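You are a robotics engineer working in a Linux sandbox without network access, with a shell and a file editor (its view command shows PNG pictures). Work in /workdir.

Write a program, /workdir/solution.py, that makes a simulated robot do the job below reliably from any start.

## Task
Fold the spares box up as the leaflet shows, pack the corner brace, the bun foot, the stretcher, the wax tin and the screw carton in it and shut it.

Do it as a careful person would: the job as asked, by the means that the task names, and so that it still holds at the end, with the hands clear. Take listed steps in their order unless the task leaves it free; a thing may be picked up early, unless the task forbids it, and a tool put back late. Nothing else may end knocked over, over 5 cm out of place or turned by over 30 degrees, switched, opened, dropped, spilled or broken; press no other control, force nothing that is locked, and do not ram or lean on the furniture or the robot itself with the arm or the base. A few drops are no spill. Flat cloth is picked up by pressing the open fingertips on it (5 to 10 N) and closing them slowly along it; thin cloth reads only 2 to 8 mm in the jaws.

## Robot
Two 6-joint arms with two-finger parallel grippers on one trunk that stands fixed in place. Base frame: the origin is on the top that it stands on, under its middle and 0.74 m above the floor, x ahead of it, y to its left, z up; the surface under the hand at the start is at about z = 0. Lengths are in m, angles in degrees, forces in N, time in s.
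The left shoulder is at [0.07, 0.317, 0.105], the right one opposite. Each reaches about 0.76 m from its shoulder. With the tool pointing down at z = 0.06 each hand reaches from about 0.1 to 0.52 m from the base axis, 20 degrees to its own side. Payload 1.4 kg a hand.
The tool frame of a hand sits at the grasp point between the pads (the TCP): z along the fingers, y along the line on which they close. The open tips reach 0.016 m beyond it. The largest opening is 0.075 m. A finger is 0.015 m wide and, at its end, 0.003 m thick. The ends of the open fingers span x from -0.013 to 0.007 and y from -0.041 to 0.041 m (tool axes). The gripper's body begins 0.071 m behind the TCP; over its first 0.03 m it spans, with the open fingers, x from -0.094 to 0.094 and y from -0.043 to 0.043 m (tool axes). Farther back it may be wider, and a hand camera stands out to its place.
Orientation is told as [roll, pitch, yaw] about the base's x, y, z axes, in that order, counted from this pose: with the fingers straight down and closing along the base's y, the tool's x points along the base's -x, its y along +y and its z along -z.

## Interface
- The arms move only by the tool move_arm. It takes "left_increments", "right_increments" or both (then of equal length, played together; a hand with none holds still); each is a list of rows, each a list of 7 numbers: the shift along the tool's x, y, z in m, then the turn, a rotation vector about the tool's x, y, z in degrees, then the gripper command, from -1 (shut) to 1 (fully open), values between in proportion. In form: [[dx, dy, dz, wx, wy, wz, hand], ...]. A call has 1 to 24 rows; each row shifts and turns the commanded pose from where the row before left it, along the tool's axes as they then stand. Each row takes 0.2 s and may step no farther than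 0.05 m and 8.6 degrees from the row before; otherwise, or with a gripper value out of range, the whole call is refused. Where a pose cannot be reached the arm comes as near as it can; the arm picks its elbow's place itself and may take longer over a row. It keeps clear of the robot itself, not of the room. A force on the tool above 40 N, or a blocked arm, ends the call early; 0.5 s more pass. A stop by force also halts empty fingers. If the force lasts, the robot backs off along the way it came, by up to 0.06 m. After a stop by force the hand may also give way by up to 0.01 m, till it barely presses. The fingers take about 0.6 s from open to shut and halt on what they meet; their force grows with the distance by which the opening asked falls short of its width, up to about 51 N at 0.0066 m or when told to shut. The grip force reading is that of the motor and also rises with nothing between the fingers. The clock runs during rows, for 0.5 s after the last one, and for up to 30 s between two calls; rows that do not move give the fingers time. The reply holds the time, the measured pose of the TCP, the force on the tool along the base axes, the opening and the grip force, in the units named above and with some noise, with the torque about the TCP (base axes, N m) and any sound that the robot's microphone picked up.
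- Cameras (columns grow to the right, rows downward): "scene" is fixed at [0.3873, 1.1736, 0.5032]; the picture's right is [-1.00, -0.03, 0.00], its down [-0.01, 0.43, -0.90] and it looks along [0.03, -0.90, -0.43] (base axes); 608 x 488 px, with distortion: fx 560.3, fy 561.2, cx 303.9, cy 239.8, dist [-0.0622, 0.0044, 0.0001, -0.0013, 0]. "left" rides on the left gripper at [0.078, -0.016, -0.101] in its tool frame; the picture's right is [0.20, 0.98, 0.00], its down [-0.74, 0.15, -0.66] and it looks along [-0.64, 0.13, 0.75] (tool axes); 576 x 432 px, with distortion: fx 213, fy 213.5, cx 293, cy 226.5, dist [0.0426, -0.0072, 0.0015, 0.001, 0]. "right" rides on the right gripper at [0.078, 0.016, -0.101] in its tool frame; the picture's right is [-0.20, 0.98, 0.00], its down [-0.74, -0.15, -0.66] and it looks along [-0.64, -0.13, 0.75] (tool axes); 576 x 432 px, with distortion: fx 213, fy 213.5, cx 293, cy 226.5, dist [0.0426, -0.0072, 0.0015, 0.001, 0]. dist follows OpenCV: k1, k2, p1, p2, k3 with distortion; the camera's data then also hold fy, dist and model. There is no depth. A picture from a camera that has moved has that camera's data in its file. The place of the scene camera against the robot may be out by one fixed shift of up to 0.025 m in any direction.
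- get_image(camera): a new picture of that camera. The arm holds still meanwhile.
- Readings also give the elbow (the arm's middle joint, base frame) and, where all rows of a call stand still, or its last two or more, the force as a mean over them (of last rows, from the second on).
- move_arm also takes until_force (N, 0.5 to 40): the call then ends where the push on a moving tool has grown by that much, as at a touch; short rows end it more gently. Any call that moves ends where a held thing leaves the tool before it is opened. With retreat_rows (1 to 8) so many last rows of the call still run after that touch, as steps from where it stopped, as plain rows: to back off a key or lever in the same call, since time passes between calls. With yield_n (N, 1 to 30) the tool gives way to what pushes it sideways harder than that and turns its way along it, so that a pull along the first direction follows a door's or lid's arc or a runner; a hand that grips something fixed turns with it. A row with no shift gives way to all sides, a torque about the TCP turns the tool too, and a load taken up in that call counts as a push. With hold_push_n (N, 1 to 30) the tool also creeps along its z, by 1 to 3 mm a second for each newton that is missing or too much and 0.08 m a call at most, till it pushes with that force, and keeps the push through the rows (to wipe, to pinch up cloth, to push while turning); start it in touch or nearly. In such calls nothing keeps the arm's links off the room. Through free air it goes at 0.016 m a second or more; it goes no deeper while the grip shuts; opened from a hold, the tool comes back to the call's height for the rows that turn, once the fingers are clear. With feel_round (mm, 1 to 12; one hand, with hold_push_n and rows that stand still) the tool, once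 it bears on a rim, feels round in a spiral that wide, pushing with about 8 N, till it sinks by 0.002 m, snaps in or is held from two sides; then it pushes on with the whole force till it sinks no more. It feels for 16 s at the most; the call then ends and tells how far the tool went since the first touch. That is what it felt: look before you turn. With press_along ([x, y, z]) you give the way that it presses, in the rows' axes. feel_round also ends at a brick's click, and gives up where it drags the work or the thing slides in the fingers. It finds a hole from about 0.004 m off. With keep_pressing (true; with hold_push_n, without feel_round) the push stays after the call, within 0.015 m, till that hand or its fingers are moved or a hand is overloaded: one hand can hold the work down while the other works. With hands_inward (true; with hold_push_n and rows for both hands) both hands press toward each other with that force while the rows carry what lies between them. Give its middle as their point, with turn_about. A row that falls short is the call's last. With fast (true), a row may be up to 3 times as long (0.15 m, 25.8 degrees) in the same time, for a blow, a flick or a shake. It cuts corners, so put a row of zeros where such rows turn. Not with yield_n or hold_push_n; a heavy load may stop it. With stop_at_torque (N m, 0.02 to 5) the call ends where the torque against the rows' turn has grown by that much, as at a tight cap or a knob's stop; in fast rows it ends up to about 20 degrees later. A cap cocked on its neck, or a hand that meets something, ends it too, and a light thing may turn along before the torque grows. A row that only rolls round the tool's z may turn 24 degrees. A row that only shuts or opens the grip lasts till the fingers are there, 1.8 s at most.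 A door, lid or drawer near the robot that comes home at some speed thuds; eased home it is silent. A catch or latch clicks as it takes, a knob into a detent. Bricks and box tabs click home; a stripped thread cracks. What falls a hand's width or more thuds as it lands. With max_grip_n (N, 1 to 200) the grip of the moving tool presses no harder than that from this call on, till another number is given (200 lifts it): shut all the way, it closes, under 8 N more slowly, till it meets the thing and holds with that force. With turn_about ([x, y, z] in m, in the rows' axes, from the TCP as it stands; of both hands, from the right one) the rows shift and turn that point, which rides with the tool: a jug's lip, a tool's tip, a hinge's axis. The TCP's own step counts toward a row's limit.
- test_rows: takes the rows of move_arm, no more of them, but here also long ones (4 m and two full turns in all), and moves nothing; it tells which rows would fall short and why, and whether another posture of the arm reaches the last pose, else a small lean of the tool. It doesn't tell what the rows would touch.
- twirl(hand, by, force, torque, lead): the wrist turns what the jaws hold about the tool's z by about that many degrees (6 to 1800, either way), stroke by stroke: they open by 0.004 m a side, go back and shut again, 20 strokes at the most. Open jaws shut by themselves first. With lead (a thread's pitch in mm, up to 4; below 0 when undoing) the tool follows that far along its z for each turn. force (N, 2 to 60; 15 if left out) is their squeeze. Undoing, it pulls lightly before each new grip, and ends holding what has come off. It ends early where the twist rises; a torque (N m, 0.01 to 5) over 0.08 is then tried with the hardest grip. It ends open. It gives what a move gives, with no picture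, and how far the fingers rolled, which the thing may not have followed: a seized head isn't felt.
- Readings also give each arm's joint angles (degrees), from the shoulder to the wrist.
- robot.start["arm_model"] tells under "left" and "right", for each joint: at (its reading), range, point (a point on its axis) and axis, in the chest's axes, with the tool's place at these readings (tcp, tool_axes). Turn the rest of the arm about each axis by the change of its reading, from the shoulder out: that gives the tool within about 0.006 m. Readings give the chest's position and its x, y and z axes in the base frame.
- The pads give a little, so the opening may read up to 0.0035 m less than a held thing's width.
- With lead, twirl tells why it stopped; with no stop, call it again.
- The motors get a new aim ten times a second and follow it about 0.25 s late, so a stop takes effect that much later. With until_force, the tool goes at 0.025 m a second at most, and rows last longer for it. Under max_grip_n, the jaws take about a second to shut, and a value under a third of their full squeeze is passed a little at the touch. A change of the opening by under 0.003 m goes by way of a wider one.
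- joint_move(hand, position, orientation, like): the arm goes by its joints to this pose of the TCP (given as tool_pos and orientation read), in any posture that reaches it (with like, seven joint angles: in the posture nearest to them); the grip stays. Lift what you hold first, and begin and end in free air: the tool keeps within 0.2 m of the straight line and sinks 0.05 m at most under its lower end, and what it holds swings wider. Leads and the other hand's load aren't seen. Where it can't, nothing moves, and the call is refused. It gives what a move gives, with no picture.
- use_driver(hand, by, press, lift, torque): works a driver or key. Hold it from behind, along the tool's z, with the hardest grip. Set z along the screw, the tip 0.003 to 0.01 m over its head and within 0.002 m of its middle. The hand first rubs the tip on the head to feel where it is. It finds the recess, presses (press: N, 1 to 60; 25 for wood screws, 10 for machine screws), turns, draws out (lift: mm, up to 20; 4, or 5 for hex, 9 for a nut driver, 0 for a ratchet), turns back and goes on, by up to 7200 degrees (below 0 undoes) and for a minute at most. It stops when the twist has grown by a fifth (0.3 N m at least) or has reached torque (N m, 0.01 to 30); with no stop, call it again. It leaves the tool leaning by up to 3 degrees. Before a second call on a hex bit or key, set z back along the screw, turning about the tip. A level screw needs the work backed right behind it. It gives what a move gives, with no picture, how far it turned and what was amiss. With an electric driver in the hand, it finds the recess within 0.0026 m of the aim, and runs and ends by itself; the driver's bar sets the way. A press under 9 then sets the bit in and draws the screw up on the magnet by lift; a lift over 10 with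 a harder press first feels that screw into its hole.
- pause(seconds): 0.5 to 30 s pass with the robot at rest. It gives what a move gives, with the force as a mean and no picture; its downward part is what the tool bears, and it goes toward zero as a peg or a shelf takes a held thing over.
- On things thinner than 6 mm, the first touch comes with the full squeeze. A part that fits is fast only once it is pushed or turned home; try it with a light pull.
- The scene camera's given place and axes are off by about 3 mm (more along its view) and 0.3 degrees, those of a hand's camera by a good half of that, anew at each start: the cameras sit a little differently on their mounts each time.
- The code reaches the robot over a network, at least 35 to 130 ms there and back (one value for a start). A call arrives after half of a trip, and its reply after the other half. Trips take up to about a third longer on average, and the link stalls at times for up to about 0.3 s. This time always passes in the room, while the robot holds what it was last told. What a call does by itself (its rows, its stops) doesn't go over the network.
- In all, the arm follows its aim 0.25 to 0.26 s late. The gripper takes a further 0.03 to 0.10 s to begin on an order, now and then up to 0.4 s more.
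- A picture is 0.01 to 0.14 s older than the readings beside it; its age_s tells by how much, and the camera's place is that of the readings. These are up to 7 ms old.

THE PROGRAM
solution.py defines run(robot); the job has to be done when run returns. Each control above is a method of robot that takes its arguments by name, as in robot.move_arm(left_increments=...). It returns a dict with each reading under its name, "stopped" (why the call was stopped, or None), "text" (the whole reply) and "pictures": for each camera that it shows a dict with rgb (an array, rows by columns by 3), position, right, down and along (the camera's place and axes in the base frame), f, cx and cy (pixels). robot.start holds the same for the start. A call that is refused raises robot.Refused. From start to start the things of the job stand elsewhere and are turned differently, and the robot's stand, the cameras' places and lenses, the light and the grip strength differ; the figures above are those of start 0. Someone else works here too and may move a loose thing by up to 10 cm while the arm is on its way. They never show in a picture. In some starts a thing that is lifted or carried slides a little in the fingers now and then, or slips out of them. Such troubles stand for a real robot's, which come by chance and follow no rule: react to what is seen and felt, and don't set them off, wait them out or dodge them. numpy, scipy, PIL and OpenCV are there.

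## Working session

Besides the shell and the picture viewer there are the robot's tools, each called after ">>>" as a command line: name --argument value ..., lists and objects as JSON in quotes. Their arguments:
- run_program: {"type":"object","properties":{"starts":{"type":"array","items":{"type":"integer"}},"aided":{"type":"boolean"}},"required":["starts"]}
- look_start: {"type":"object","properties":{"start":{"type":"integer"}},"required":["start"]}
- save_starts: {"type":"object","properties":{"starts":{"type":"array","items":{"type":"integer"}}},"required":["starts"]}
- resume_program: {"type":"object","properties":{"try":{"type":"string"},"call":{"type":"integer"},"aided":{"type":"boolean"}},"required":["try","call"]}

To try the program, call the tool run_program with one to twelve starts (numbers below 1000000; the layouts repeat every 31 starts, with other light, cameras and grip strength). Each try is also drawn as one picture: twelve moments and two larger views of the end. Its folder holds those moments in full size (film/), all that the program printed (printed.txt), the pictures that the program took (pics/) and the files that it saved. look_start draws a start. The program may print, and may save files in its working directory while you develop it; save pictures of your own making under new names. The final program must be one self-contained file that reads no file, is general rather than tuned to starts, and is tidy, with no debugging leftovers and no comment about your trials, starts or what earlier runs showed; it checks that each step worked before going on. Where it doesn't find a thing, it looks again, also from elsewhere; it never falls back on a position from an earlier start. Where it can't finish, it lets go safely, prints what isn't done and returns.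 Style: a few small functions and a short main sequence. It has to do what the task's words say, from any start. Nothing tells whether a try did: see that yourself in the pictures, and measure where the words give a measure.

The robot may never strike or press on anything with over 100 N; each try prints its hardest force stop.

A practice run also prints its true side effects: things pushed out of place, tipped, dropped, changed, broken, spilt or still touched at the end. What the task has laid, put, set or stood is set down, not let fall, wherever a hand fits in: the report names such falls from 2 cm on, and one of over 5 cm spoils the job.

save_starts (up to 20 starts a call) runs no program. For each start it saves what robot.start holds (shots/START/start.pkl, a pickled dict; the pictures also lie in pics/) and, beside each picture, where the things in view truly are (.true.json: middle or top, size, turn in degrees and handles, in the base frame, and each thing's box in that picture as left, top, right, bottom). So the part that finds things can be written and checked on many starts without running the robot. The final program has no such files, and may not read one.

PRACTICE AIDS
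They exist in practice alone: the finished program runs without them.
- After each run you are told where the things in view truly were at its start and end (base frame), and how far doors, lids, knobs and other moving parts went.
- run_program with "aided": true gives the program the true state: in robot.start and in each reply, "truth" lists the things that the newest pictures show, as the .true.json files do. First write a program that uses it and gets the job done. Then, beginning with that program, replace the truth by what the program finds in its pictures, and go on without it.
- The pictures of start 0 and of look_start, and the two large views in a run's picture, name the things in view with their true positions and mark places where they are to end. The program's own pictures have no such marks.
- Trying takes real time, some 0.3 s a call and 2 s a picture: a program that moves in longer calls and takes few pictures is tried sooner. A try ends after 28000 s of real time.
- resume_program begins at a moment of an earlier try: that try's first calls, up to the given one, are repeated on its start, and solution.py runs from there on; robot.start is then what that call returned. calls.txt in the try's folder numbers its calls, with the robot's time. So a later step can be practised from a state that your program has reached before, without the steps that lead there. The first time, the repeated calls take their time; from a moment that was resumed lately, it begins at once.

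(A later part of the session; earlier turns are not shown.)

```bash
cd /workdir; cat > tmp/geo.py <<'E'
import json,glob,pickle,numpy as np
A={}
for s in range(31):
    T={}
    for f in glob.glob(f'shots/{s}/pics/*.true.json'):
        for t in json.load(open(f))['things']: T[t['name']]=t
    b=T['spares box']; 
    if 'leaflet' in T: print(s,T['leaflet'])
    # frame: v toward the front, u to "right"
    if 'spares box inner wall' in T and 'spares box back wall' in T:
        v=np.array(T['spares box inner wall']['centre'])-np.array(T['spares box back wall']['centre']); v/=np.linalg.norm(v)
    else: continue
    u=np.array([-v[1],v[0],0]); c=np.array(T['spares box inside']['top'])
    for n,t in T.items():
        if not n.startswith('spares'): continue
        for k in ['centre','pivot','handles','top']:
            if k in t:
                p=np.array(t[k]).ravel()[:3]-c
                A.setdefault((n,k),[]).append([p@u,p@v])
        if 'axis' in t: A.setdefault((n,'axis'),[]).append([np.array(t['axis'])@u/1000,np.array(t['axis'])@v/1000]); A.setdefault((n,'so'),[]).append(np.array(t['shut_open'])/1000)
for k in sorted(A): print(k,len(A[k]),np.round(np.mean(A[k],0)*1000,1))
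for s in range(31):
    st=pickle.load(open(f'shots/{s}/start.pkl','rb'))
    print(s,st['left_tool_pos'],st['left_orientation'],st['right_tool_pos'],st['right_orientation'],st['chest position'],st['pictures']['left']['f'],st['pictures']['left']['rgb'].shape,st['pictures']['scene']['f'],st['pictures']['scene']['rgb'].shape, st['arm_model']['left']['point'][0])
E
python3 tmp/geo.py
```

```text
2 {'name': 'leaflet', 'centre': [0.417, -0.012, 0.133], 'size': [0.42, 0.193, 0.265], 'yaw': -150.0, 'tilt': 0, 'foot_top_z': [0.0, 0.265], 'box': [-15, 269, 74, 390]}
3 {'name': 'leaflet', 'centre': [0.494, -0.006, 0.133], 'size': [0.42, 0.193, 0.265], 'yaw': -136.0, 'tilt': 0, 'foot_top_z': [0.0, 0.265], 'box': [-15, 269, 60, 370]}
6 {'name': 'leaflet', 'centre': [0.522, 0.025, 0.133], 'size': [0.42, 0.193, 0.265], 'yaw': -131.0, 'tilt': 0, 'foot_top_z': [0.0, 0.265], 'box': [-16, 264, 106, 461]}
7 {'name': 'leaflet', 'centre': [0.513, 0.01, 0.133], 'size': [0.42, 0.193, 0.265], 'yaw': -135.0, 'tilt': 0, 'foot_top_z': [0.0, 0.265], 'box': [-15, 293, 61, 399]}
18 {'name': 'leaflet', 'centre': [0.494, -0.009, 0.133], 'size': [0.42, 0.193, 0.265], 'yaw': -138.0, 'tilt': 0, 'foot_top_z': [0.0, 0.265], 'box': [-15, 266, 75, 392]}
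23 {'name': 'leaflet', 'centre': [0.553, 0.065, 0.133], 'size': [0.42, 0.193, 0.265], 'yaw': -131.0, 'tilt': 0, 'foot_top_z': [0.0, 0.265], 'box': [-16, 269, 91, 428]}
('spares box', 'centre') 15 [0.  1.6]
('spares box back wall', 'axis') 15 [1. 0.]
('spares box back wall', 'centre') 15 [  -0.  -108.2]
('spares box back wall', 'pivot') 15 [  0.1 -82.4]
('spares box back wall', 'so') 15 [90.  0.]
('spares box front wall', 'axis') 15 [-1. -0.]
('spares box front wall', 'centre') 15 [1.000e-01 1.115e+02]
('spares box front wall', 'pivot') 15 [ 0.  85.9]
('spares box front wall', 'so') 15 [90.  0.]
('spares box inner wall', 'axis') 15 [-1. -0.]
('spares box inner wall', 'centre') 15 [ -0.  168.7]
('spares box inner wall', 'handles') 15 [1.000e-01 1.858e+02]
('spares box inner wall', 'pivot') 15 [ -0.  143.5]
('spares box inner wall', 'so') 15 [90.  0.]
('spares box inside', 'top') 15 [0. 0.]
('spares box left front ear', 'axis') 4 [-1. -0.]
('spares box left front ear', 'centre') 4 [-127.3  111.5]
('spares box left front ear', 'handles') 4 [-117.   134.4]
('spares box left front ear', 'pivot') 4 [-127.8   82.5]
('spares box left front ear', 'so') 4 [90.  0.]
('spares box lid', 'axis') 1 [ 1. -0.]
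('spares box lid', 'centre') 1 [   0.3 -212.5]
('spares box lid', 'pivot') 1 [   0.3 -133.4]
('spares box lid', 'so') 1 [90.  0.]
('spares box lid flap', 'axis') 1 [ 1. -0.]
('spares box lid flap', 'centre') 1 [-1.000e-01 -3.122e+02]
('spares box lid flap', 'handles') 1 [  -0.  -325.5]
('spares box lid flap', 'pivot') 1 [   0.  -290.6]
('spares box lid flap', 'so') 1 [90.  0.]
('spares box right back ear', 'axis') 15 [1. 0.]
('spares box right back ear', 'centre') 15 [ 127.  -107.6]
('spares box right back ear', 'handles') 15 [ 122.9 -129.6]
('spares box right back ear', 'pivot') 15 [127.9 -78.9]
('spares box right back ear', 'so') 15 [90.  0.]
('spares box right front ear', 'axis') 14 [-1. -0.]
('spares box right front ear', 'centre') 14 [126.9 111.6]
('spares box right front ear', 'handles') 14 [122.8 134.3]
('spares box right front ear', 'pivot') 14 [127.7  82.4]
('spares box right front ear', 'so') 14 [90.  0.]
('spares box right lid wing', 'axis') 10 [-0.  1.]
('spares box right lid wing', 'centre') 10 [ 117.  -215.9]
('spares box right lid wing', 'handles') 10 [ 132.1 -227.5]
('spares box right lid wing', 'pivot') 10 [  97.  -212.7]
('spares box right lid wing', 'so') 10 [90.  0.]
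('spares box right side', 'axis') 15 [-0.  1.]
('spares box right side', 'centre') 15 [127.3   1.8]
('spares box right side', 'pivot') 15 [101.5   1.7]
('spares box right side', 'so') 15 [90.  0.]
('spares box wall top', 'axis') 15 [-1. -0.]
('spares box wall top', 'centre') 15 [1.000e-01 1.402e+02]
('spares box wall top', 'pivot') 15 [  0.  136.8]
('spares box wall top', 'so') 15 [90.  0.]
0 [0.1593, 0.5417, 0.1283] [0.8, 0.2, 0.1] [0.3017, -0.2452, 0.1816] [6.7, -27.9, -1.3] [0.0001, -0.0001, 0.1052] 213.0 (432, 576, 3) 560.3 (488, 608, 3) [0.06, 0.3, -0.0409]
1 [0.1872, 0.6279, 0.1084] [0.7, 0.2, 0.1] [0.3032, -0.2419, 0.1846] [8.4, -28.7, -2.8] [0.0, -0.0, 0.105] 213.0 (432, 576, 3) 596.3 (488, 608, 3) [0.06, 0.3, -0.0409]
2 [0.1623, 0.5404, 0.1234] [0.8, 0.2, 0.0] [0.3005, -0.2424, 0.1815] [7.7, -27.6, -1.4] [-0.0, -0.0001, 0.1048] 213.0 (432, 576, 3) 617.0 (488, 608, 3) [0.06, 0.3, -0.0409]
3 [0.1581, 0.5366, 0.1452] [0.3, 0.7, 0.3] [0.3024, -0.2418, 0.181] [8.0, -27.8, -1.9] [-0.0, 0.0001, 0.105] 213.0 (432, 576, 3) 617.0 (488, 608, 3) [0.06, 0.3, -0.0409]
4 [0.1588, 0.5411, 0.1239] [0.7, 0.4, 0.0] [0.302, -0.2421, 0.1812] [8.1, -27.7, -2.4] [0.0001, -0.0002, 0.1051] 213.0 (432, 576, 3) 576.8 (488, 608, 3) [0.06, 0.3, -0.0409]
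5 [0.1593, 0.5408, 0.1232] [0.6, 0.2, 0.0] [0.2998, -0.2419, 0.1801] [7.9, -27.0, -1.7] [0.0002, 0.0001, 0.1051] 213.0 (432, 576, 3) 617.0 (488, 608, 3) [0.06, 0.3, -0.0409]
6 [0.1584, 0.5374, 0.1411] [-0.2, 0.5, 0.2] [0.3019, -0.2421, 0.1811] [7.9, -27.8, -1.7] [-0.0001, -0.0, 0.1048] 213.0 (432, 576, 3) 617.0 (488, 608, 3) [0.06, 0.3, -0.0409]
7 [0.1889, 0.6269, 0.1184] [0.6, 0.2, 0.1] [0.3017, -0.2429, 0.1812] [7.6, -27.7, -1.5] [-0.0, 0.0, 0.1049] 213.0 (432, 576, 3) 486.9 (488, 608, 3) [0.06, 0.3, -0.0409]
8 [0.1586, 0.5413, 0.1375] [0.8, 0.4, 0.2] [0.301, -0.2425, 0.1821] [7.8, -27.7, -2.0] [-0.0, -0.0, 0.1051] 213.0 (432, 576, 3) 617.0 (488, 608, 3) [0.06, 0.3, -0.0409]
9 [0.1589, 0.5413, 0.1397] [0.8, 0.3, 0.2] [0.3016, -0.2426, 0.1818] [7.7, -27.7, -1.6] [-0.0, -0.0001, 0.1051] 213.0 (432, 576, 3) 606.4 (488, 608, 3) [0.06, 0.3, -0.0409]
10 [0.1593, 0.5412, 0.13] [0.7, 0.1, 0.0] [0.3027, -0.2452, 0.1814] [6.9, -28.0, -1.6] [-0.0001, -0.0001, 0.1049] 213.0 (432, 576, 3) 515.2 (488, 608, 3) [0.06, 0.3, -0.0409]
11 [0.1589, 0.5412, 0.1344] [0.8, 0.3, 0.1] [0.3015, -0.2424, 0.1819] [7.8, -27.7, -1.8] [-0.0, 0.0001, 0.1049] 213.0 (432, 576, 3) 500.0 (488, 608, 3) [0.06, 0.3, -0.0409]
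12 [0.1593, 0.5411, 0.1238] [0.7, 0.3, -0.1] [0.3015, -0.2418, 0.1817] [8.2, -27.6, -2.7] [0.0001, -0.0, 0.1049] 213.0 (432, 576, 3) 581.0 (488, 608, 3) [0.06, 0.3, -0.0409]
13 [0.1869, 0.6284, 0.122] [0.9, 0.3, 0.1] [0.301, -0.2426, 0.1819] [7.7, -27.7, -1.5] [-0.0, 0.0, 0.105] 213.0 (432, 576, 3) 572.8 (488, 608, 3) [0.06, 0.3, -0.0409]
14 [0.1589, 0.5403, 0.1387] [0.5, 0.2, 0.2] [0.3025, -0.2418, 0.1842] [8.3, -28.7, -2.3] [0.0, 0.0001, 0.1049] 213.0 (432, 576, 3) 599.0 (488, 608, 3) [0.06, 0.3, -0.0409]
15 [0.1593, 0.5413, 0.1313] [0.8, 0.2, 0.0] [0.3012, -0.2422, 0.182] [7.9, -27.7, -1.9] [-0.0, -0.0001, 0.105] 213.0 (432, 576, 3) 564.9 (488, 608, 3) [0.06, 0.3, -0.0409]
16 [0.159, 0.5408, 0.1355] [0.7, 0.2, 0.1] [0.3016, -0.2418, 0.1817] [8.1, -27.7, -2.2] [0.0002, 0.0001, 0.105] 213.0 (432, 576, 3) 617.0 (488, 608, 3) [0.06, 0.3, -0.0409]
17 [0.1877, 0.6281, 0.1101] [0.7, 0.1, 0.0] [0.3026, -0.2453, 0.1814] [7.0, -27.9, -2.0] [-0.0001, -0.0001, 0.1048] 213.0 (432, 576, 3) 539.9 (488, 608, 3) [0.06, 0.3, -0.0409]
18 [0.159, 0.541, 0.1378] [0.8, 0.2, 0.2] [0.3012, -0.2416, 0.1818] [8.1, -27.7, -1.9] [0.0, 0.0002, 0.1049] 213.0 (432, 576, 3) 590.4 (488, 608, 3) [0.06, 0.3, -0.0409]
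19 [0.159, 0.5408, 0.1328] [0.7, 0.3, 0.1] [0.303, -0.2413, 0.1811] [8.3, -27.8, -2.1] [0.0002, -0.0, 0.105] 213.0 (432, 576, 3) 600.6 (488, 608, 3) [0.06, 0.3, -0.0409]
20 [0.1594, 0.5412, 0.1335] [0.8, 0.3, 0.1] [0.3019, -0.2419, 0.1812] [7.9, -27.8, -1.8] [0.0, 0.0001, 0.1049] 213.0 (432, 576, 3) 617.0 (488, 608, 3) [0.06, 0.3, -0.0409]
21 [0.1868, 0.6282, 0.1221] [0.7, 0.4, 0.1] [0.3019, -0.2421, 0.1816] [8.0, -27.7, -2.4] [-0.0002, 0.0001, 0.105] 213.0 (432, 576, 3) 579.6 (488, 608, 3) [0.06, 0.3, -0.0409]
22 [0.1878, 0.6275, 0.1165] [0.6, 0.0, 0.1] [0.3019, -0.2423, 0.1815] [7.9, -27.8, -1.9] [-0.0, 0.0002, 0.1049] 213.0 (432, 576, 3) 617.0 (488, 608, 3) [0.06, 0.3, -0.0409]
23 [0.1877, 0.6281, 0.1224] [0.7, 0.0, 0.1] [0.3009, -0.2428, 0.1821] [7.6, -27.8, -1.4] [0.0001, 0.0001, 0.1049] 213.0 (432, 576, 3) 617.0 (488, 608, 3) [0.06, 0.3, -0.0409]
24 [0.1866, 0.6278, 0.1166] [0.7, 0.4, 0.1] [0.3019, -0.2426, 0.1818] [7.8, -27.7, -1.9] [0.0001, -0.0, 0.1052] 213.0 (432, 576, 3) 607.1 (488, 608, 3) [0.06, 0.3, -0.0409]
25 [0.1593, 0.541, 0.1236] [0.7, 0.2, 0.0] [0.3012, -0.2424, 0.1822] [7.9, -27.7, -1.9] [-0.0, 0.0001, 0.1051] 213.0 (432, 576, 3) 610.4 (488, 608, 3) [0.06, 0.3, -0.0409]
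26 [0.1885, 0.6278, 0.1016] [0.6, -0.2, 0.0] [0.3015, -0.2417, 0.1813] [8.1, -27.7, -2.2] [-0.0002, 0.0001, 0.1049] 213.0 (432, 576, 3) 617.0 (488, 608, 3) [0.06, 0.3, -0.0409]
27 [0.1589, 0.5407, 0.1294] [0.6, 0.2, 0.1] [0.3021, -0.2421, 0.1811] [8.0, -27.8, -1.9] [-0.0001, -0.0, 0.1051] 213.0 (432, 576, 3) 617.0 (488, 608, 3) [0.06, 0.3, -0.0409]
28 [0.1585, 0.5396, 0.1395] [0.3, 0.4, 0.2] [0.2983, -0.2425, 0.1796] [7.8, -26.5, -1.8] [0.0, 0.0001, 0.1049] 213.0 (432, 576, 3) 617.0 (488, 608, 3) [0.06, 0.3, -0.0409]
29 [0.1587, 0.5408, 0.1267] [0.7, 0.4, 0.0] [0.3028, -0.2419, 0.1843] [8.5, -28.7, -3.0] [-0.0, -0.0001, 0.1051] 213.0 (432, 576, 3) 570.0 (488, 608, 3) [0.06, 0.3, -0.0409]
30 [0.158, 0.5365, 0.144] [0.0, 0.7, 0.4] [0.3032, -0.2419, 0.1815] [8.0, -28.0, -2.0] [0.0002, -0.0001, 0.105] 213.0 (432, 576, 3) 617.0 (488, 608, 3) [0.06, 0.3, -0.0409]
```

```bash
mkdir -p /workdir/src && cd /workdir && cat > src/kin.py <<'E'
import numpy as np
import cv2
from scipy.spatial.transform import Rotation as Rot

UP = np.array([0.0, 0.0, 1.0])
FOOT = {"left": np.array([0.06, 0.3, 0.105]), "right": np.array([0.06, -0.3, 0.105])}
UPPER, FORE, WRIST, CRANK = 0.264, 0.2523, 0.0739, np.radians(13.76)
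WRIST_TO_TCP = np.array([0.044, 0.0, 0.1664])
JOINT_LOW = np.radians([-148, -88, 2, -88, -88, -118])
JOINT_HIGH = np.radians([148, 118, 175, 88, 88, 118])


def unit(v):
    v = np.asarray(v, float)
    return v / np.linalg.norm(v)


def turn(axis, degrees):
    return Rot.from_rotvec(unit(axis) * np.radians(degrees)).as_matrix()


def pose(R=np.eye(3), p=(0, 0, 0)):
    T = np.eye(4)
    T[:3, :3], T[:3, 3] = R, p
    return T


def apply(T, points):
    return np.asarray(points, float) @ T[:3, :3].T + T[:3, 3]


def axes(z, x):
    """Tool axes with the fingers along z and the camera's side as near to x as can be."""
    z = unit(z)
    x = unit(np.asarray(x, float) - z * np.dot(x, z))
    return np.column_stack([x, np.cross(z, x), z])


def joints_for(hand, T):
    """Azimuth, shoulder, elbow, wrist pitch, wrist yaw and roll for a tool pose; None out of reach."""
    w = T[:3, 3] - T[:3, :3] @ WRIST_TO_TCP - FOOT[hand]
    azimuth = np.arctan2(w[1], w[0])
    out = np.array([np.cos(azimuth), np.sin(azimuth), 0])
    side = np.array([-out[1], out[0], 0])
    x, z = T[:3, 0], T[:3, 2]
    yaw = np.arcsin(np.clip(z @ side, -1, 1))
    pitch = np.arctan2(z @ out, z[2]) % (2 * np.pi)
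    r, h = w @ out - 0.02 - WRIST * np.sin(pitch), w[2] - WRIST * np.cos(pitch)
    c = (r * r + h * h - UPPER ** 2 - FORE ** 2) / (2 * UPPER * FORE)
    if abs(c) > 1:
        return None
    bend = np.arccos(c)
    shoulder = np.arctan2(r, h) - np.arctan2(FORE * np.sin(bend), UPPER + FORE * c)
    x0 = out * np.cos(pitch) - UP * np.sin(pitch)
    roll = np.arctan2(np.cross(x0, x) @ z, x0 @ x)
    return np.array([azimuth, shoulder, bend + CRANK, pitch - shoulder - bend - CRANK, yaw, roll])


def room(hand, T):
    """Degrees left to the nearest joint limit at a tool pose; below zero it can't be reached."""
    q = joints_for(hand, T)
    if q is None:
        return -90.0
    return np.degrees(min((q - JOINT_LOW).min(), (JOINT_HIGH - q).min(), q[2] - CRANK - 0.15))
E
cat > tmp/t.py <<'E'
import sys; sys.path.insert(0,'src')
from kin import *
import pickle
st=pickle.load(open('shots/0/start.pkl','rb'))
R0=np.diag([-1.,1,-1])
for h in ['left','right']:
    R=Rot.from_euler('xyz',st[h+'_orientation'],degrees=True).as_matrix()@R0
    print(R.T.round(3), st['arm_model'][h]['tool_axes'])
    T=pose(R,st[h+'_tool_pos'])
    print(np.degrees(joints_for(h,T)).round(1), st[h+'_joint angles'])
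for s in range(0,31,5):
  st=pickle.load(open(f'shots/{s}/start.pkl','rb'))
  for h in ['left','right']:
    R=Rot.from_euler('xyz',st[h+'_orientation'],degrees=True).as_matrix()@R0
    T=pose(R,st[h+'_tool_pos']);p=st['pictures'][h]
    C=pose(np.column_stack([p['right'],p['down'],p['along']]),p['position'])
    print((np.linalg.inv(T)@C)[:3].round(4).ravel(),p['cx'],p['cy'],p['fy'],p['dist'])
E
python3 tmp/t.py
```

```text
[[-1.    -0.002  0.003]
 [-0.002  1.     0.014]
 [-0.004  0.014 -1.   ]] [[-1.0, -0.001, 0.0042], [-0.0009, 0.9999, 0.0148], [-0.0042, 0.0147, -0.9999]]
[ 59.    1.4 102.5  75.5   0.6  58.9] [-58.9, 1.3, 0.0, 102.6, 75.5, 90.6, -58.9]
[[-0.884  0.02  -0.468]
 [-0.032  0.994  0.103]
 [ 0.467  0.106 -0.878]] [[-0.8835, 0.0204, -0.4679], [-0.0318, 0.9941, 0.1034], [0.4673, 0.1062, -0.8777]]
[ 10.1 -20.9 110.5  61.7   1.3  10.1] [10.1, -20.8, 0.0, 110.5, 61.7, 88.7, 10.1]
[ 0.2026 -0.7399 -0.6415  0.0771  0.9793  0.1525  0.1337 -0.0158 -0.0011
 -0.6553  0.7554 -0.1008] 293.0 226.5 213.5 [ 0.0426 -0.0072  0.0015  0.001   0.    ]
[-2.032e-01 -7.392e-01 -6.421e-01  7.700e-02  9.791e-01 -1.535e-01
 -1.331e-01  1.600e-02 -1.000e-04 -6.558e-01  7.551e-01 -1.005e-01] 293.0 226.5 213.5 [ 0.0426 -0.0072  0.0015  0.001   0.    ]
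[ 0.203  -0.7398 -0.6415  0.0768  0.9792  0.1528  0.1339 -0.0165 -0.001
 -0.6553  0.7554 -0.1007] 293.0 226.5 213.5 [ 0.0426 -0.0072  0.0015  0.001   0.    ]
[-0.2028 -0.7397 -0.6416  0.0774  0.9792 -0.1522 -0.134   0.0151  0.0015
 -0.6554  0.7553 -0.1009] 293.0 226.5 213.5 [ 0.0426 -0.0072  0.0015  0.001   0.    ]
[ 0.2026 -0.7387 -0.6429  0.0785  0.9792  0.152   0.1341 -0.0165 -0.0013
 -0.6567  0.7542 -0.1008] 293.0 226.5 213.5 [ 0.0426 -0.0072  0.0015  0.001   0.    ]
[-0.2044 -0.7385 -0.6425  0.0785  0.9789 -0.1549 -0.1335  0.017  -0.001
 -0.6562  0.7545 -0.1011] 293.0 226.5 213.5 [ 0.0426 -0.0072  0.0015  0.001   0.    ]
[ 2.035e-01 -7.385e-01 -6.428e-01  7.850e-02  9.791e-01  1.539e-01
  1.333e-01 -1.670e-02  6.000e-04 -6.565e-01  7.544e-01 -1.008e-01] 293.0 226.5 213.5 [ 0.0426 -0.0072  0.0015  0.001   0.    ]
[-2.024e-01 -7.379e-01 -6.438e-01  7.840e-02  9.793e-01 -1.528e-01
 -1.327e-01  1.620e-02 -4.000e-04 -6.574e-01  7.535e-01 -1.012e-01] 293.0 226.5 213.5 [ 0.0426 -0.0072  0.0015  0.001   0.    ]
[ 0.2031 -0.7383 -0.6432  0.0772  0.9792  0.1523  0.1344 -0.0158 -0.0012
 -0.657   0.7539 -0.1003] 293.0 226.5 213.5 [ 0.0426 -0.0072  0.0015  0.001   0.    ]
[-0.2039 -0.7386 -0.6426  0.0768  0.979  -0.1546 -0.133   0.0155 -0.0011
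 -0.6562  0.7546 -0.1008] 293.0 226.5 213.5 [ 0.0426 -0.0072  0.0015  0.001   0.    ]
[ 0.2027 -0.7388 -0.6426  0.0783  0.9793  0.1519  0.1343 -0.0159 -0.0015
 -0.6566  0.7544 -0.1007] 293.0 226.5 213.5 [ 0.0426 -0.0072  0.0015  0.001   0.    ]
[-0.2035 -0.7384 -0.643   0.0783  0.9791 -0.1545 -0.1324  0.0166 -0.0017
 -0.6564  0.7544 -0.1008] 293.0 226.5 213.5 [ 0.0426 -0.0072  0.0015  0.001   0.    ]
[ 0.2039 -0.7378 -0.6435  0.0787  0.9789  0.1536  0.1341 -0.0154 -0.
 -0.6573  0.7536 -0.1005] 293.0 226.5 213.5 [ 0.0426 -0.0072  0.0015  0.001   0.    ]
[-2.026e-01 -7.384e-01 -6.432e-01  7.820e-02  9.792e-01 -1.528e-01
 -1.330e-01  1.740e-02 -1.000e-04 -6.568e-01  7.541e-01 -1.009e-01] 293.0 226.5 213.5 [ 0.0426 -0.0072  0.0015  0.001   0.    ]
```

```bash
cd /workdir && cat > tmp/exp1.py <<'E'
import pickle, os, time
DOWN = np.diag([-1., 1, -1])
def tool(r,h): return pose(Rot.from_euler('xyz',r[h+'_orientation'],degrees=True).as_matrix()@DOWN, r[h+'_tool_pos'])
def cam(p): return pose(np.column_stack([p['right'],p['down'],p['along']]),p['position'])
def rows(A,B,g,step=0.03,ang=7):
    rv=Rot.from_matrix(A[:3,:3].T@B[:3,:3]).as_rotvec()
    n=int(max(1,np.ceil(np.linalg.norm(B[:3,3]-A[:3,3])/step),np.ceil(np.degrees(np.linalg.norm(rv))/ang)))
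    out=[];P=A
    for i in range(1,n+1):
        Q=pose(A[:3,:3]@Rot.from_rotvec(rv*i/n).as_matrix(),A[:3,3]+(B[:3,3]-A[:3,3])*i/n)
        D=np.linalg.inv(P)@Q
        out.append([*map(float,D[:3,3]),*map(float,Rot.from_matrix(D[:3,:3]).as_rotvec(degrees=True)),g]);P=Q
    return out
def run(robot):
    print(os.getcwd(), os.listdir('.'))
    s=robot.start
    print([k for k in s])
    cmd={h:tool(s,h) for h in FOOT}
    X={h:np.linalg.inv(cmd[h])@cam(s['pictures'][h]) for h in FOOT}
    log=[]
    def go(h,T,g=1):
        rr=rows(cmd[h],T,g)
        for i in range(0,len(rr),24):
            r=robot.move_arm(**{h+'_increments':rr[i:i+24]})
        cmd[h]=T
        M=tool(r,h)
        print('room',round(room(h,T)),'err',((M[:3,3]-T[:3,3])*1000).round(1),Rot.from_matrix(M[:3,:3]@T[:3,:3].T).as_rotvec(degrees=True).round(1),r['stopped'],list(r['pictures']),r['time_s'],r[h+'_contact_force'], len(r.get('truth',[])))
        return r
    def shot(c):
        r=robot.get_image(camera=c); log.append(r); return r
    r=go('left',pose(axes([0,0,-1],[-1,0,0]),[0.2,0.45,0.25]))
    print(r['text'])
    go('left',pose(axes([0.2,-0.1,-1],[-1,0.3,0]),[0.22,0.33,0.25])); r=shot('left'); print(r['text']); print(r['truth'])
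    go('left',pose(axes([0.3,-0.2,-1],[-1,1,0]),[0.33,0.2,0.14])); shot('left')
    go('left',pose(axes([0.8,-0.8,-0.5],[-1,1,0]),[0.43,0.16,0.27])); shot('left'); shot('scene')
    go('left',pose(axes([0.8,-0.8,-0.3],[-1,1,0]),[0.52,0.18,0.30]),-1); shot('left')
    go('left',pose(axes([0.8,-0.8,-0.3],[-1,1,0]),[0.44,0.08,0.30]),-1); shot('left')
    go('left',pose(axes([0,0,-1],[-1,0,0]),[0.3,0.3,0.2]),-1); shot('left'); shot('scene')
    go('left',pose(axes([0,0,-1],[-1,0,0]),[0.36,0.36,0.12]),-1); shot('left'); shot('scene')
    go('left',pose(axes([0,0,-1],[-1,0.5,0]),[0.24,0.16,0.12]),-1); shot('left')
    go('left',pose(axes([0,0,-1],[-1,0,0]),[0.35,0.6,0.15]),-1); shot('left'); shot('scene')
    go('right',pose(axes([0,0,-1],[-1,-1,0]),[0.22,-0.1,0.2]),-1); shot('right'); shot('scene')
    pickle.dump(log,open('log.pkl','wb'))
E
cat src/kin.py tmp/exp1.py > solution.py
```

```text
(no output)
```

>>> run_program --starts '[0]' --aided true

```text
start 0: the program ran to its end; ended at 23 s after 26 calls; force stops 0; side effects: none; picture: runs/003_start0/film.png
truly, at the start (base frame, m): spares box middle [0.322, 0.347, 0.002], turned 147.0 degrees; corner brace middle [0.435, 0.632, 0.016], turned -178.0 degrees; spares box inside top [0.321, 0.346, 0.003], turned 147.0 degrees; bun foot middle [0.523, 0.565, 0.014], turned -6.0 degrees; stretcher middle [0.657, 0.497, 0.011], turned -155.0 degrees; wax tin middle [0.284, -0.018, 0.011], turned -149.0 degrees; screw carton middle [0.14, -0.204, 0.013], turned -78.0 degrees; spares box right front ear middle [0.275, 0.509, 0.002], turned to -0.0 degrees (shut 90.0, open 0.0); spares box right side middle [0.215, 0.417, 0.002], turned to 0.0 degrees (shut 90.0, open 0.0); spares box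 right back ear middle [0.156, 0.325, 0.002], turned to 0.0 degrees (shut 90.0, open 0.0); tape measure middle [0.198, -0.071, 0.019], turned -49.0 degrees; spares box front wall middle [0.382, 0.439, 0.002], turned to -0.0 degrees (shut 90.0, open 0.0); spares box wall top middle [0.397, 0.463, 0.002], turned to -0.0 degrees (shut 90.0, open 0.0); spares box inner wall middle [0.413, 0.487, 0.002], turned to -0.0 degrees (shut 90.0, open 0.0); spares box back wall middle [0.262, 0.255, 0.002], turned to -0.0 degrees (shut 90.0, open 0.0); spares box right lid wing middle [0.105, 0.229, 0.002], turned to 0.0 degrees (shut 90.0, open 0.0)
truly, at the end (base frame, m): spares box middle [0.322, 0.347, 0.002], turned 147.0 degrees; corner brace middle [0.435, 0.632, 0.016], turned -178.0 degrees; spares box inside top [0.321, 0.346, 0.003], turned 147.0 degrees; bun foot middle [0.523, 0.565, 0.014], turned -6.0 degrees; stretcher middle [0.657, 0.497, 0.011], turned -155.0 degrees; wax tin middle [0.284, -0.018, 0.011], turned -149.0 degrees; screw carton middle [0.14, -0.204, 0.013], turned -78.0 degrees; spares box right front ear middle [0.275, 0.509, 0.002], turned to -0.0 degrees (shut 90.0, open 0.0); tape measure middle [0.198, -0.071, 0.019], turned -49.0 degrees; spares box inner wall middle [0.413, 0.487, 0.002], turned to -0.0 degrees (shut 90.0, open 0.0); spares box wall top middle [0.397, 0.463, 0.002], turned to -0.0 degrees (shut 90.0, open 0.0); spares box front wall middle [0.382, 0.439, 0.002], turned to -0.0 degrees (shut 90.0, open 0.0); spares box right side middle [0.215, 0.417, 0.002], turned to 0.0 degrees (shut 90.0, open 0.0); spares box lid flap middle [0.15, 0.084, 0.002], turned to 0.0 degrees (shut 90.0, open 0.0); spares box left lid wing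 middle [0.3, 0.101, 0.002], turned to 0.0 degrees (shut 90.0, open 0.0); spares box left front ear middle [0.488, 0.37, 0.002], turned to -0.0 degrees (shut 90.0, open 0.0)
truly, parts that move: spares box right front ear turns from 90 (shut) to 0 (open) degrees: -0 at the start, -0 to -0 on the way, -0 at the end; spares box right side turns from 90 (shut) to 0 (open) degrees: 0 at the start, 0 to 0 on the way, 0 at the end; spares box right back ear turns from 90 (shut) to 0 (open) degrees: 0 at the start, 0 to 0 on the way, 0 at the end; spares box front wall turns from 90 (shut) to 0 (open) degrees: -0 at the start, -0 to -0 on the way, -0 at the end; spares box wall top turns from 90 (shut) to 0 (open) degrees: -0 at the start, -0 to -0 on the way, -0 at the end; spares box inner wall turns from 90 (shut) to 0 (open) degrees: -0 at the start, -0 to -0 on the way, -0 at the end; spares box back wall turns from 90 (shut) to 0 (open) degrees: -0 at the start, -0 to -0 on the way, -0 at the end; spares box right lid wing turns from 90 (shut) to 0 (open) degrees: 0 at the start, 0 to 0 on the way, 0 at the end
: 0, 'foot_top_z': [0.0, 0.026]}, {'name': 'spares box right side', 'centre': [0.215, 0.417, 0.002], 'moves': 'turns', 'axis': [0.55, 0.84, 0.0], 'pivot': [0.237, 0.403, 0.002], 'now': 0.0, 'shut_open': [90.0, 0.0]}, {'name': 'spares box right back ear', 'centre': [0.156, 0.325, 0.002], 'handles': [[0.147, 0.305, 0.002]], 'moves': 'turns', 'axis': [-0.84, 0.55, 0.0], 'pivot': [0.171, 0.35, 0.002], 'now': 0.0, 'shut_open': [90.0, 0.0]}, {'name': 'spares box back wall', 'centre': [0.262, 0.255, 0.002], 'moves': 'turns', 'axis': [-0.84, 0.55, 0.0], 'pivot': [0.276, 0.277, 0.002], 'now': -0.0, 'shut_open': [90.0, 0.0]}, {'name': 'spares box right front ear', 'centre':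 [0.275, 0.509, 0.002], 'handles': [[0.291, 0.525, 0.002]], 'moves': 'turns', 'axis': [0.84, -0.55, 0.0], 'pivot': [0.259, 0.485, 0.002], 'now': -0.0, 'shut_open': [90.0, 0.0]}, {'name': 'spares box right lid wing', 'centre': [0.105, 0.229, 0.002], 'handles': [[0.086, 0.227, 0.002]], 'moves': 'turns', 'axis': [0.55, 0.84, 0.0], 'pivot': [0.123, 0.221, 0.002], 'now': 0.0, 'shut_open': [90.0, 0.0]}, {'name': 'tape measure', 'centre': [0.198, -0.071, 0.019], 'size': [0.08, 0.066, 0.038], 'yaw': -49.0, 'tilt': 0, 'foot_top_z': [0.0, 0.038]}, {'name': 'spares box front wall', 'centre': [0.382, 0.439, 0.002], 'moves': 'turns', 'axis': [0.84, -0.55, 0.0], 'pivot': [0.368, 0.418, 0.002], 'now': -0.0, 'shut_open': [90.0, 0.0]}, {'name': 'spares box wall top', 'centre': [0.397, 0.463, 0.002], 'moves': 'turns', 'axis': [0.84, -0.55, 0.0], 'pivot': [0.396, 0.46, 0.002], 'now': -0.0, 'shut_open': [90.0, 0.0]}, {'name': 'spares box lid', 'centre': [0.205, 0.168, 0.002], 'moves': 'turns', 'axis': [-0.84, 0.55, 0.0], 'pivot': [0.248, 0.234, 0.002], 'now': 0.0, 'shut_open': [90.0, 0.0]}]
room 28 err [-22.1  52.1 -72.2] [ 0.5 -0.  -0.1] None [] 4.7 [-1.2, 0.6, 0.3] 16
room 56 err [-21.9  50.2 -72.5] [ 0.8  0.  -0.1] None [] 6.8 [0.6, -0.4, 0.4] 16
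room 47 err [-23.8  48.9 -72.8] [ 0.8  0.1 -0.1] None [] 8.3 [2.4, -1.3, 1.4] 16
room 66 err [-22.5  51.1 -74.5] [ 0.7  0.2 -0. ] None [] 9.9 [0.9, 0.2, 0.0] 16
room -5 err [-22.9  50.5 -72.1] [ 0.6 -0.1 -0.4] None [] 13.2 [-0.2, -0.1, 0.1] 16
room 11 err [-24.3  50.5 -70.3] [ 0.7 -0.  -0.1] None [] 14.7 [-1.0, 0.2, -0.8] 16
room 14 err [-22.1  52.1 -74. ] [ 0.3 -0.  -0.3] None [] 17.0 [1.1, -0.6, 0.0] 16
room -18 err [-22.   50.5 -66.4] [ 1.1 -0.2 -0.2] None [] 20.8 [-1.6, -3.1, -1.5] 16
room -5 err [ 12.7 -24.5  -4.1] [ 2.9 -4.1 -7.2] None [] 22.9 [-1.0, -2.4, -0.8] 16
```

```bash
cd /workdir/runs/003_start0; ls . pics film; cut -c1-400 printed.txt | head -60; cat calls.txt | cut -c1-200 | head -8
```

```text
.:
calls.txt
film
film.png
log.pkl
pics
printed.txt
solution.py

film:
00_0s.png
01_7s.png
02_7s.png
03_7s.png
04_13s.png
05_13s.png
06_15s.png
07_21s.png
08_21s.png
09_21s.png
10_23s.png
11_23s.png

pics:
000_left.json
000_left.png
000_right.json
000_right.png
000_scene.json
000_scene.png
003_left.json
003_left.png
005_left.json
005_left.png
008_left.json
008_left.png
009_scene.json
009_scene.png
011_left.json
011_left.png
013_left.json
013_left.png
016_left.json
016_left.png
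017_scene.json
017_scene.png
019_left.json
019_left.png
020_scene.json
020_scene.png
022_left.json
022_left.png
025_left.json
025_left.png
026_scene.json
026_scene.png
028_right.json
028_right.png
029_scene.json
029_scene.png
/workdir/runs/003_start0 ['.link', 'solution.py', 'printed.txt', 'pics']
['stopped', 'text', 'time_s', 'left_tool_pos', 'left_orientation', 'left_contact_force', 'left_torque', 'left_width', 'left_finger_force', 'left_joint angles', 'left_elbow', 'right_tool_pos', 'right_orientation', 'right_contact_force', 'right_torque', 'right_width', 'right_finger_force', 'right_joint angles', 'right_elbow', 'chest position', 'chest axes', 'truth', 'pictures', 'arm_model']
room -17 err [-22.9  51.  -70.4] [0.5 0.3 0.1] None [] 1.2 [0.2, 0.9, -0.6] 16
time_s: 1.2
left_tool_pos: [0.1771, 0.501, 0.1796]
left_orientation: [0.5, 0.3, 0.1]
left_contact_force: [0.2, 0.9, -0.6]
left_torque: [0.02, 0.0, 0.01]
left_width: 0.075
left_finger_force: 0.0
left_joint angles: [-50.9, -2.2, 0.0, 94.4, 87.6, 90.6, -50.8]
left_elbow: [0.066, 0.3081, 0.3691]
left hand out of reach, approached as far as the arm can: row 3 (row 3: joint 4 at its end (1 is at the shoulder); short by 0.01 m and 0.0 degrees)
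right_tool_pos: [0.3017, -0.2454, 0.1816]
right_orientation: [6.7, -27.9, -1.3]
right_contact_force: [-0.4, 0.0, 0.5]
right_torque: [0.01, -0.05, -0.01]
right_width: 0.075
right_finger_force: 0.0
right_joint angles: [10.1, -20.8, 0.0, 110.5, 61.7, 88.7, 10.1]
right_elbow: [-0.0133, -0.3128, 0.352]
left joints allow a turn about the tool's z of: [30.0, -150.0]
chest position: [0.0001, -0.0001, 0.1052]
chest axes: [[1.0, 0.0, 0.0], [0.0, 1.0, 0.0], [0.0, 0.0, 1.0]]
room -11 err [-23.2  52.3 -70.6] [ 0.8  0.3 -0. ] None [] 2.7 [-0.9, 1.4, -0.8] 16
taken
[{'name': 'spares box', 'centre': [0.322, 0.347, 0.002], 'size': [0.203, 0.168, 0.003], 'yaw': 147.0, 'tilt': 0, 'foot_top_z': [0.0, 0.003]}, {'name': 'corner brace', 'centre': [0.435, 0.632, 0.016], 'size': [0.084, 0.036, 0.031], 'yaw': -178.0, 'tilt': 0, 'foot_top_z': [0.0, 0.031]}, {'name': 'spares box inside', 'top': [0.321, 0.346, 0.003], 'size': [0.176, 0.131], 'yaw': 147.0}, {'name': 'bun f
room 28 err [-22.1  52.1 -72.2] [ 0.5 -0.  -0.1] None [] 4.7 [-1.2, 0.6, 0.3] 16
room 56 err [-21.9  50.2 -72.5] [ 0.8  0.  -0.1] None [] 6.8 [0.6, -0.4, 0.4] 16
room 47 err [-23.8  48.9 -72.8] [ 0.8  0.1 -0.1] None [] 8.3 [2.4, -1.3, 1.4] 16
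room 66 err [-22.5  51.1 -74.5] [ 0.7  0.2 -0. ] None [] 9.9 [0.9, 0.2, 0.0] 16
room -5 err [-22.9  50.5 -72.1] [ 0.6 -0.1 -0.4] None [] 13.2 [-0.2, -0.1, 0.1] 16
room 11 err [-24.3  50.5 -70.3] [ 0.7 -0.  -0.1] None [] 14.7 [-1.0, 0.2, -0.8] 16
room 14 err [-22.1  52.1 -74. ] [ 0.3 -0.  -0.3] None [] 17.0 [1.1, -0.6, 0.0] 16
room -18 err [-22.   50.5 -66.4] [ 1.1 -0.2 -0.2] None [] 20.8 [-1.6, -3.1, -1.5] 16
room -5 err [ 12.7 -24.5  -4.1] [ 2.9 -4.1 -7.2] None [] 22.9 [-1.0, -2.4, -0.8] 16
1 1.2 s move_arm
2 2.7 s move_arm
3 2.8 s get_image
4 4.7 s move_arm
5 4.8 s get_image
6 6.8 s move_arm
7 6.9 s get_image
8 6.9 s get_image
```

View /workdir/runs/003_start0/film.png

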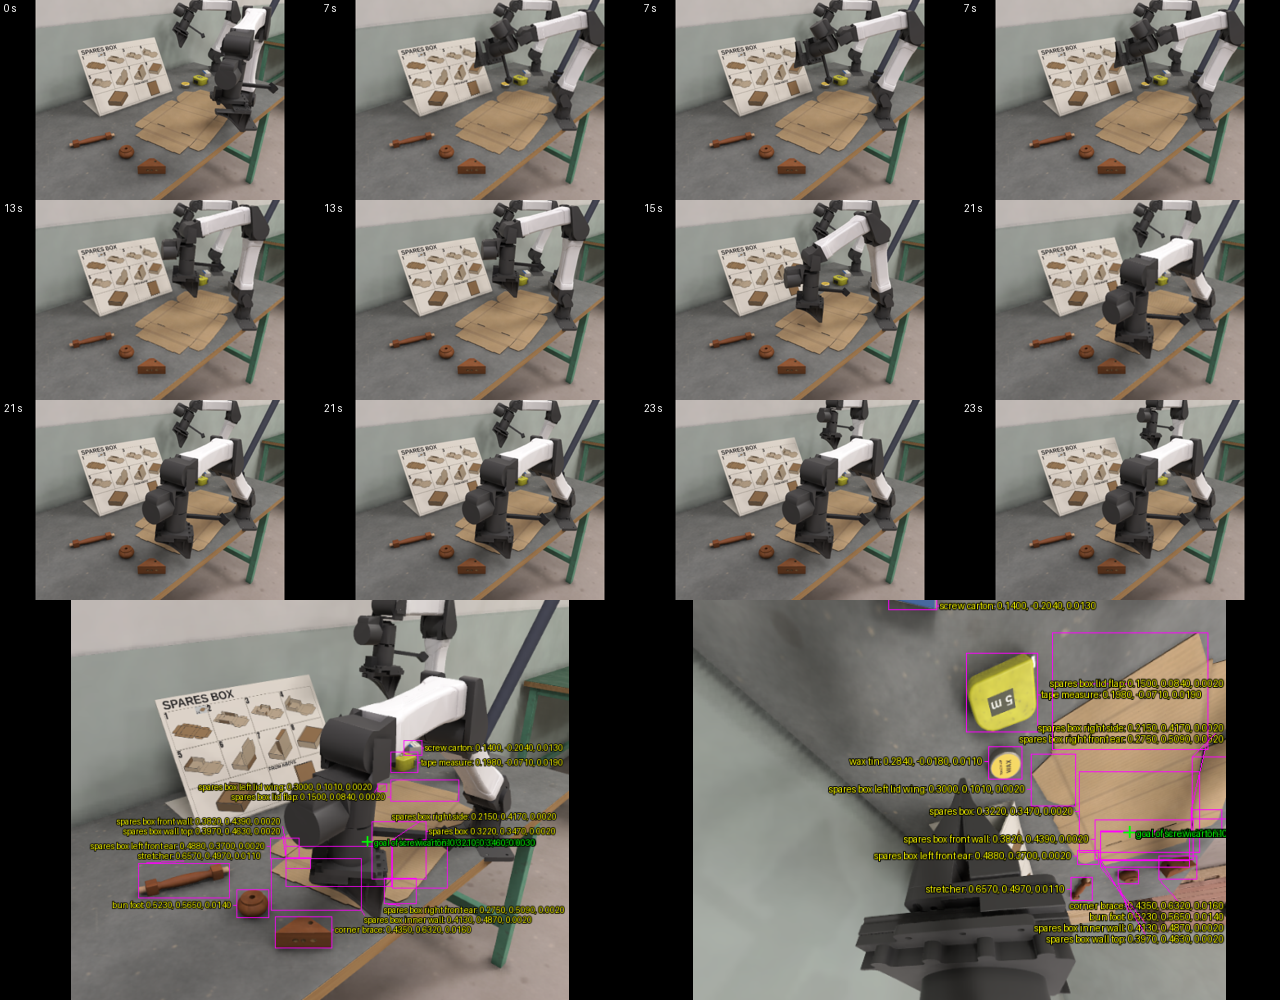

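```bash
cd /workdir; cat > mont.py <<'E'
import sys,cv2,numpy as np,glob,os
# usage: mont.py out cols scale files...
out,cols,sc=sys.argv[1],int(sys.argv[2]),float(sys.argv[3])
ims=[]
for f in sys.argv[4:]:
    im=cv2.imread(f)
    if im.shape[0]==432: im=im[::-1,::-1].copy()
    c=np.zeros((488,608,3),np.uint8); im=im[:488,:608]; c[:im.shape[0],:im.shape[1]]=im
    c=cv2.resize(c,None,fx=sc,fy=sc,interpolation=cv2.INTER_AREA if sc<1 else cv2.INTER_CUBIC)
    cv2.putText(c,os.path.basename(f)[:-4],(3,14),0,0.5,(0,255,255),1); ims.append(c)
while len(ims)%cols: ims.append(ims[0]*0)
cv2.imwrite(out,np.vstack([np.hstack(ims[i:i+cols]) for i in range(0,len(ims),cols)]))
E
python3 mont.py tmp/a.png 3 1 runs/003_start0/pics/{003,005,008,011,013,016,019,022,025}_left.png
```

```text
(no output)
```

View /workdir/tmp/a.png

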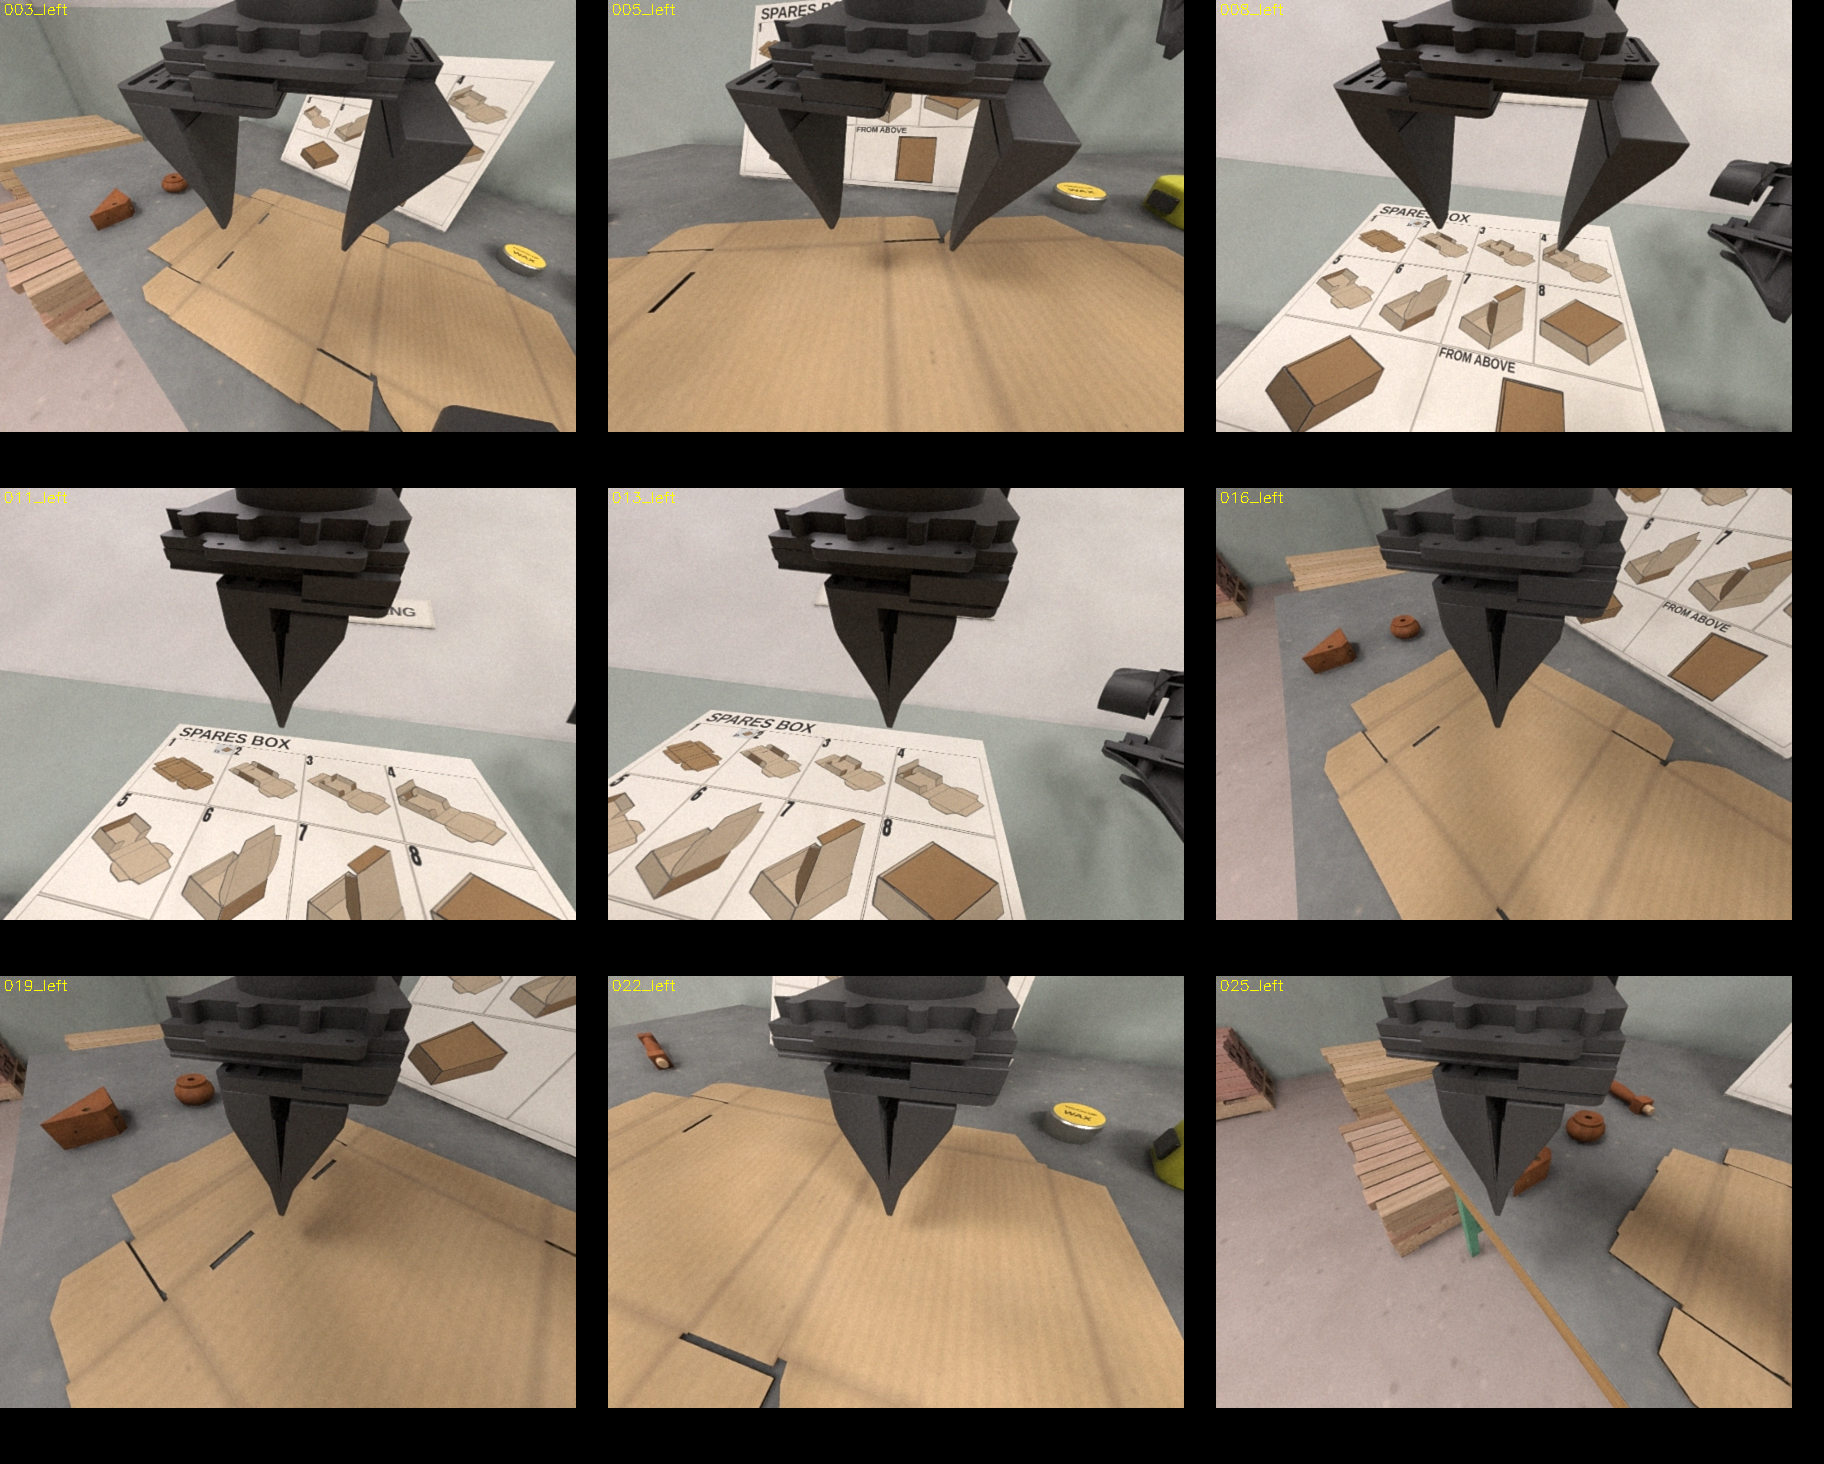

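```bash
cd /workdir; python3 -c "
import cv2,numpy as np
a=cv2.imread('runs/003_start0/pics/011_left.png')[::-1,::-1][215:432,70:520]
b=cv2.imread('runs/003_start0/pics/013_left.png')[::-1,::-1][215:432,0:450]
cv2.imwrite('tmp/a.png',cv2.resize(np.vstack([a,b]),None,fx=3,fy=3,interpolation=cv2.INTER_CUBIC))"
```

```text
(no output)
```

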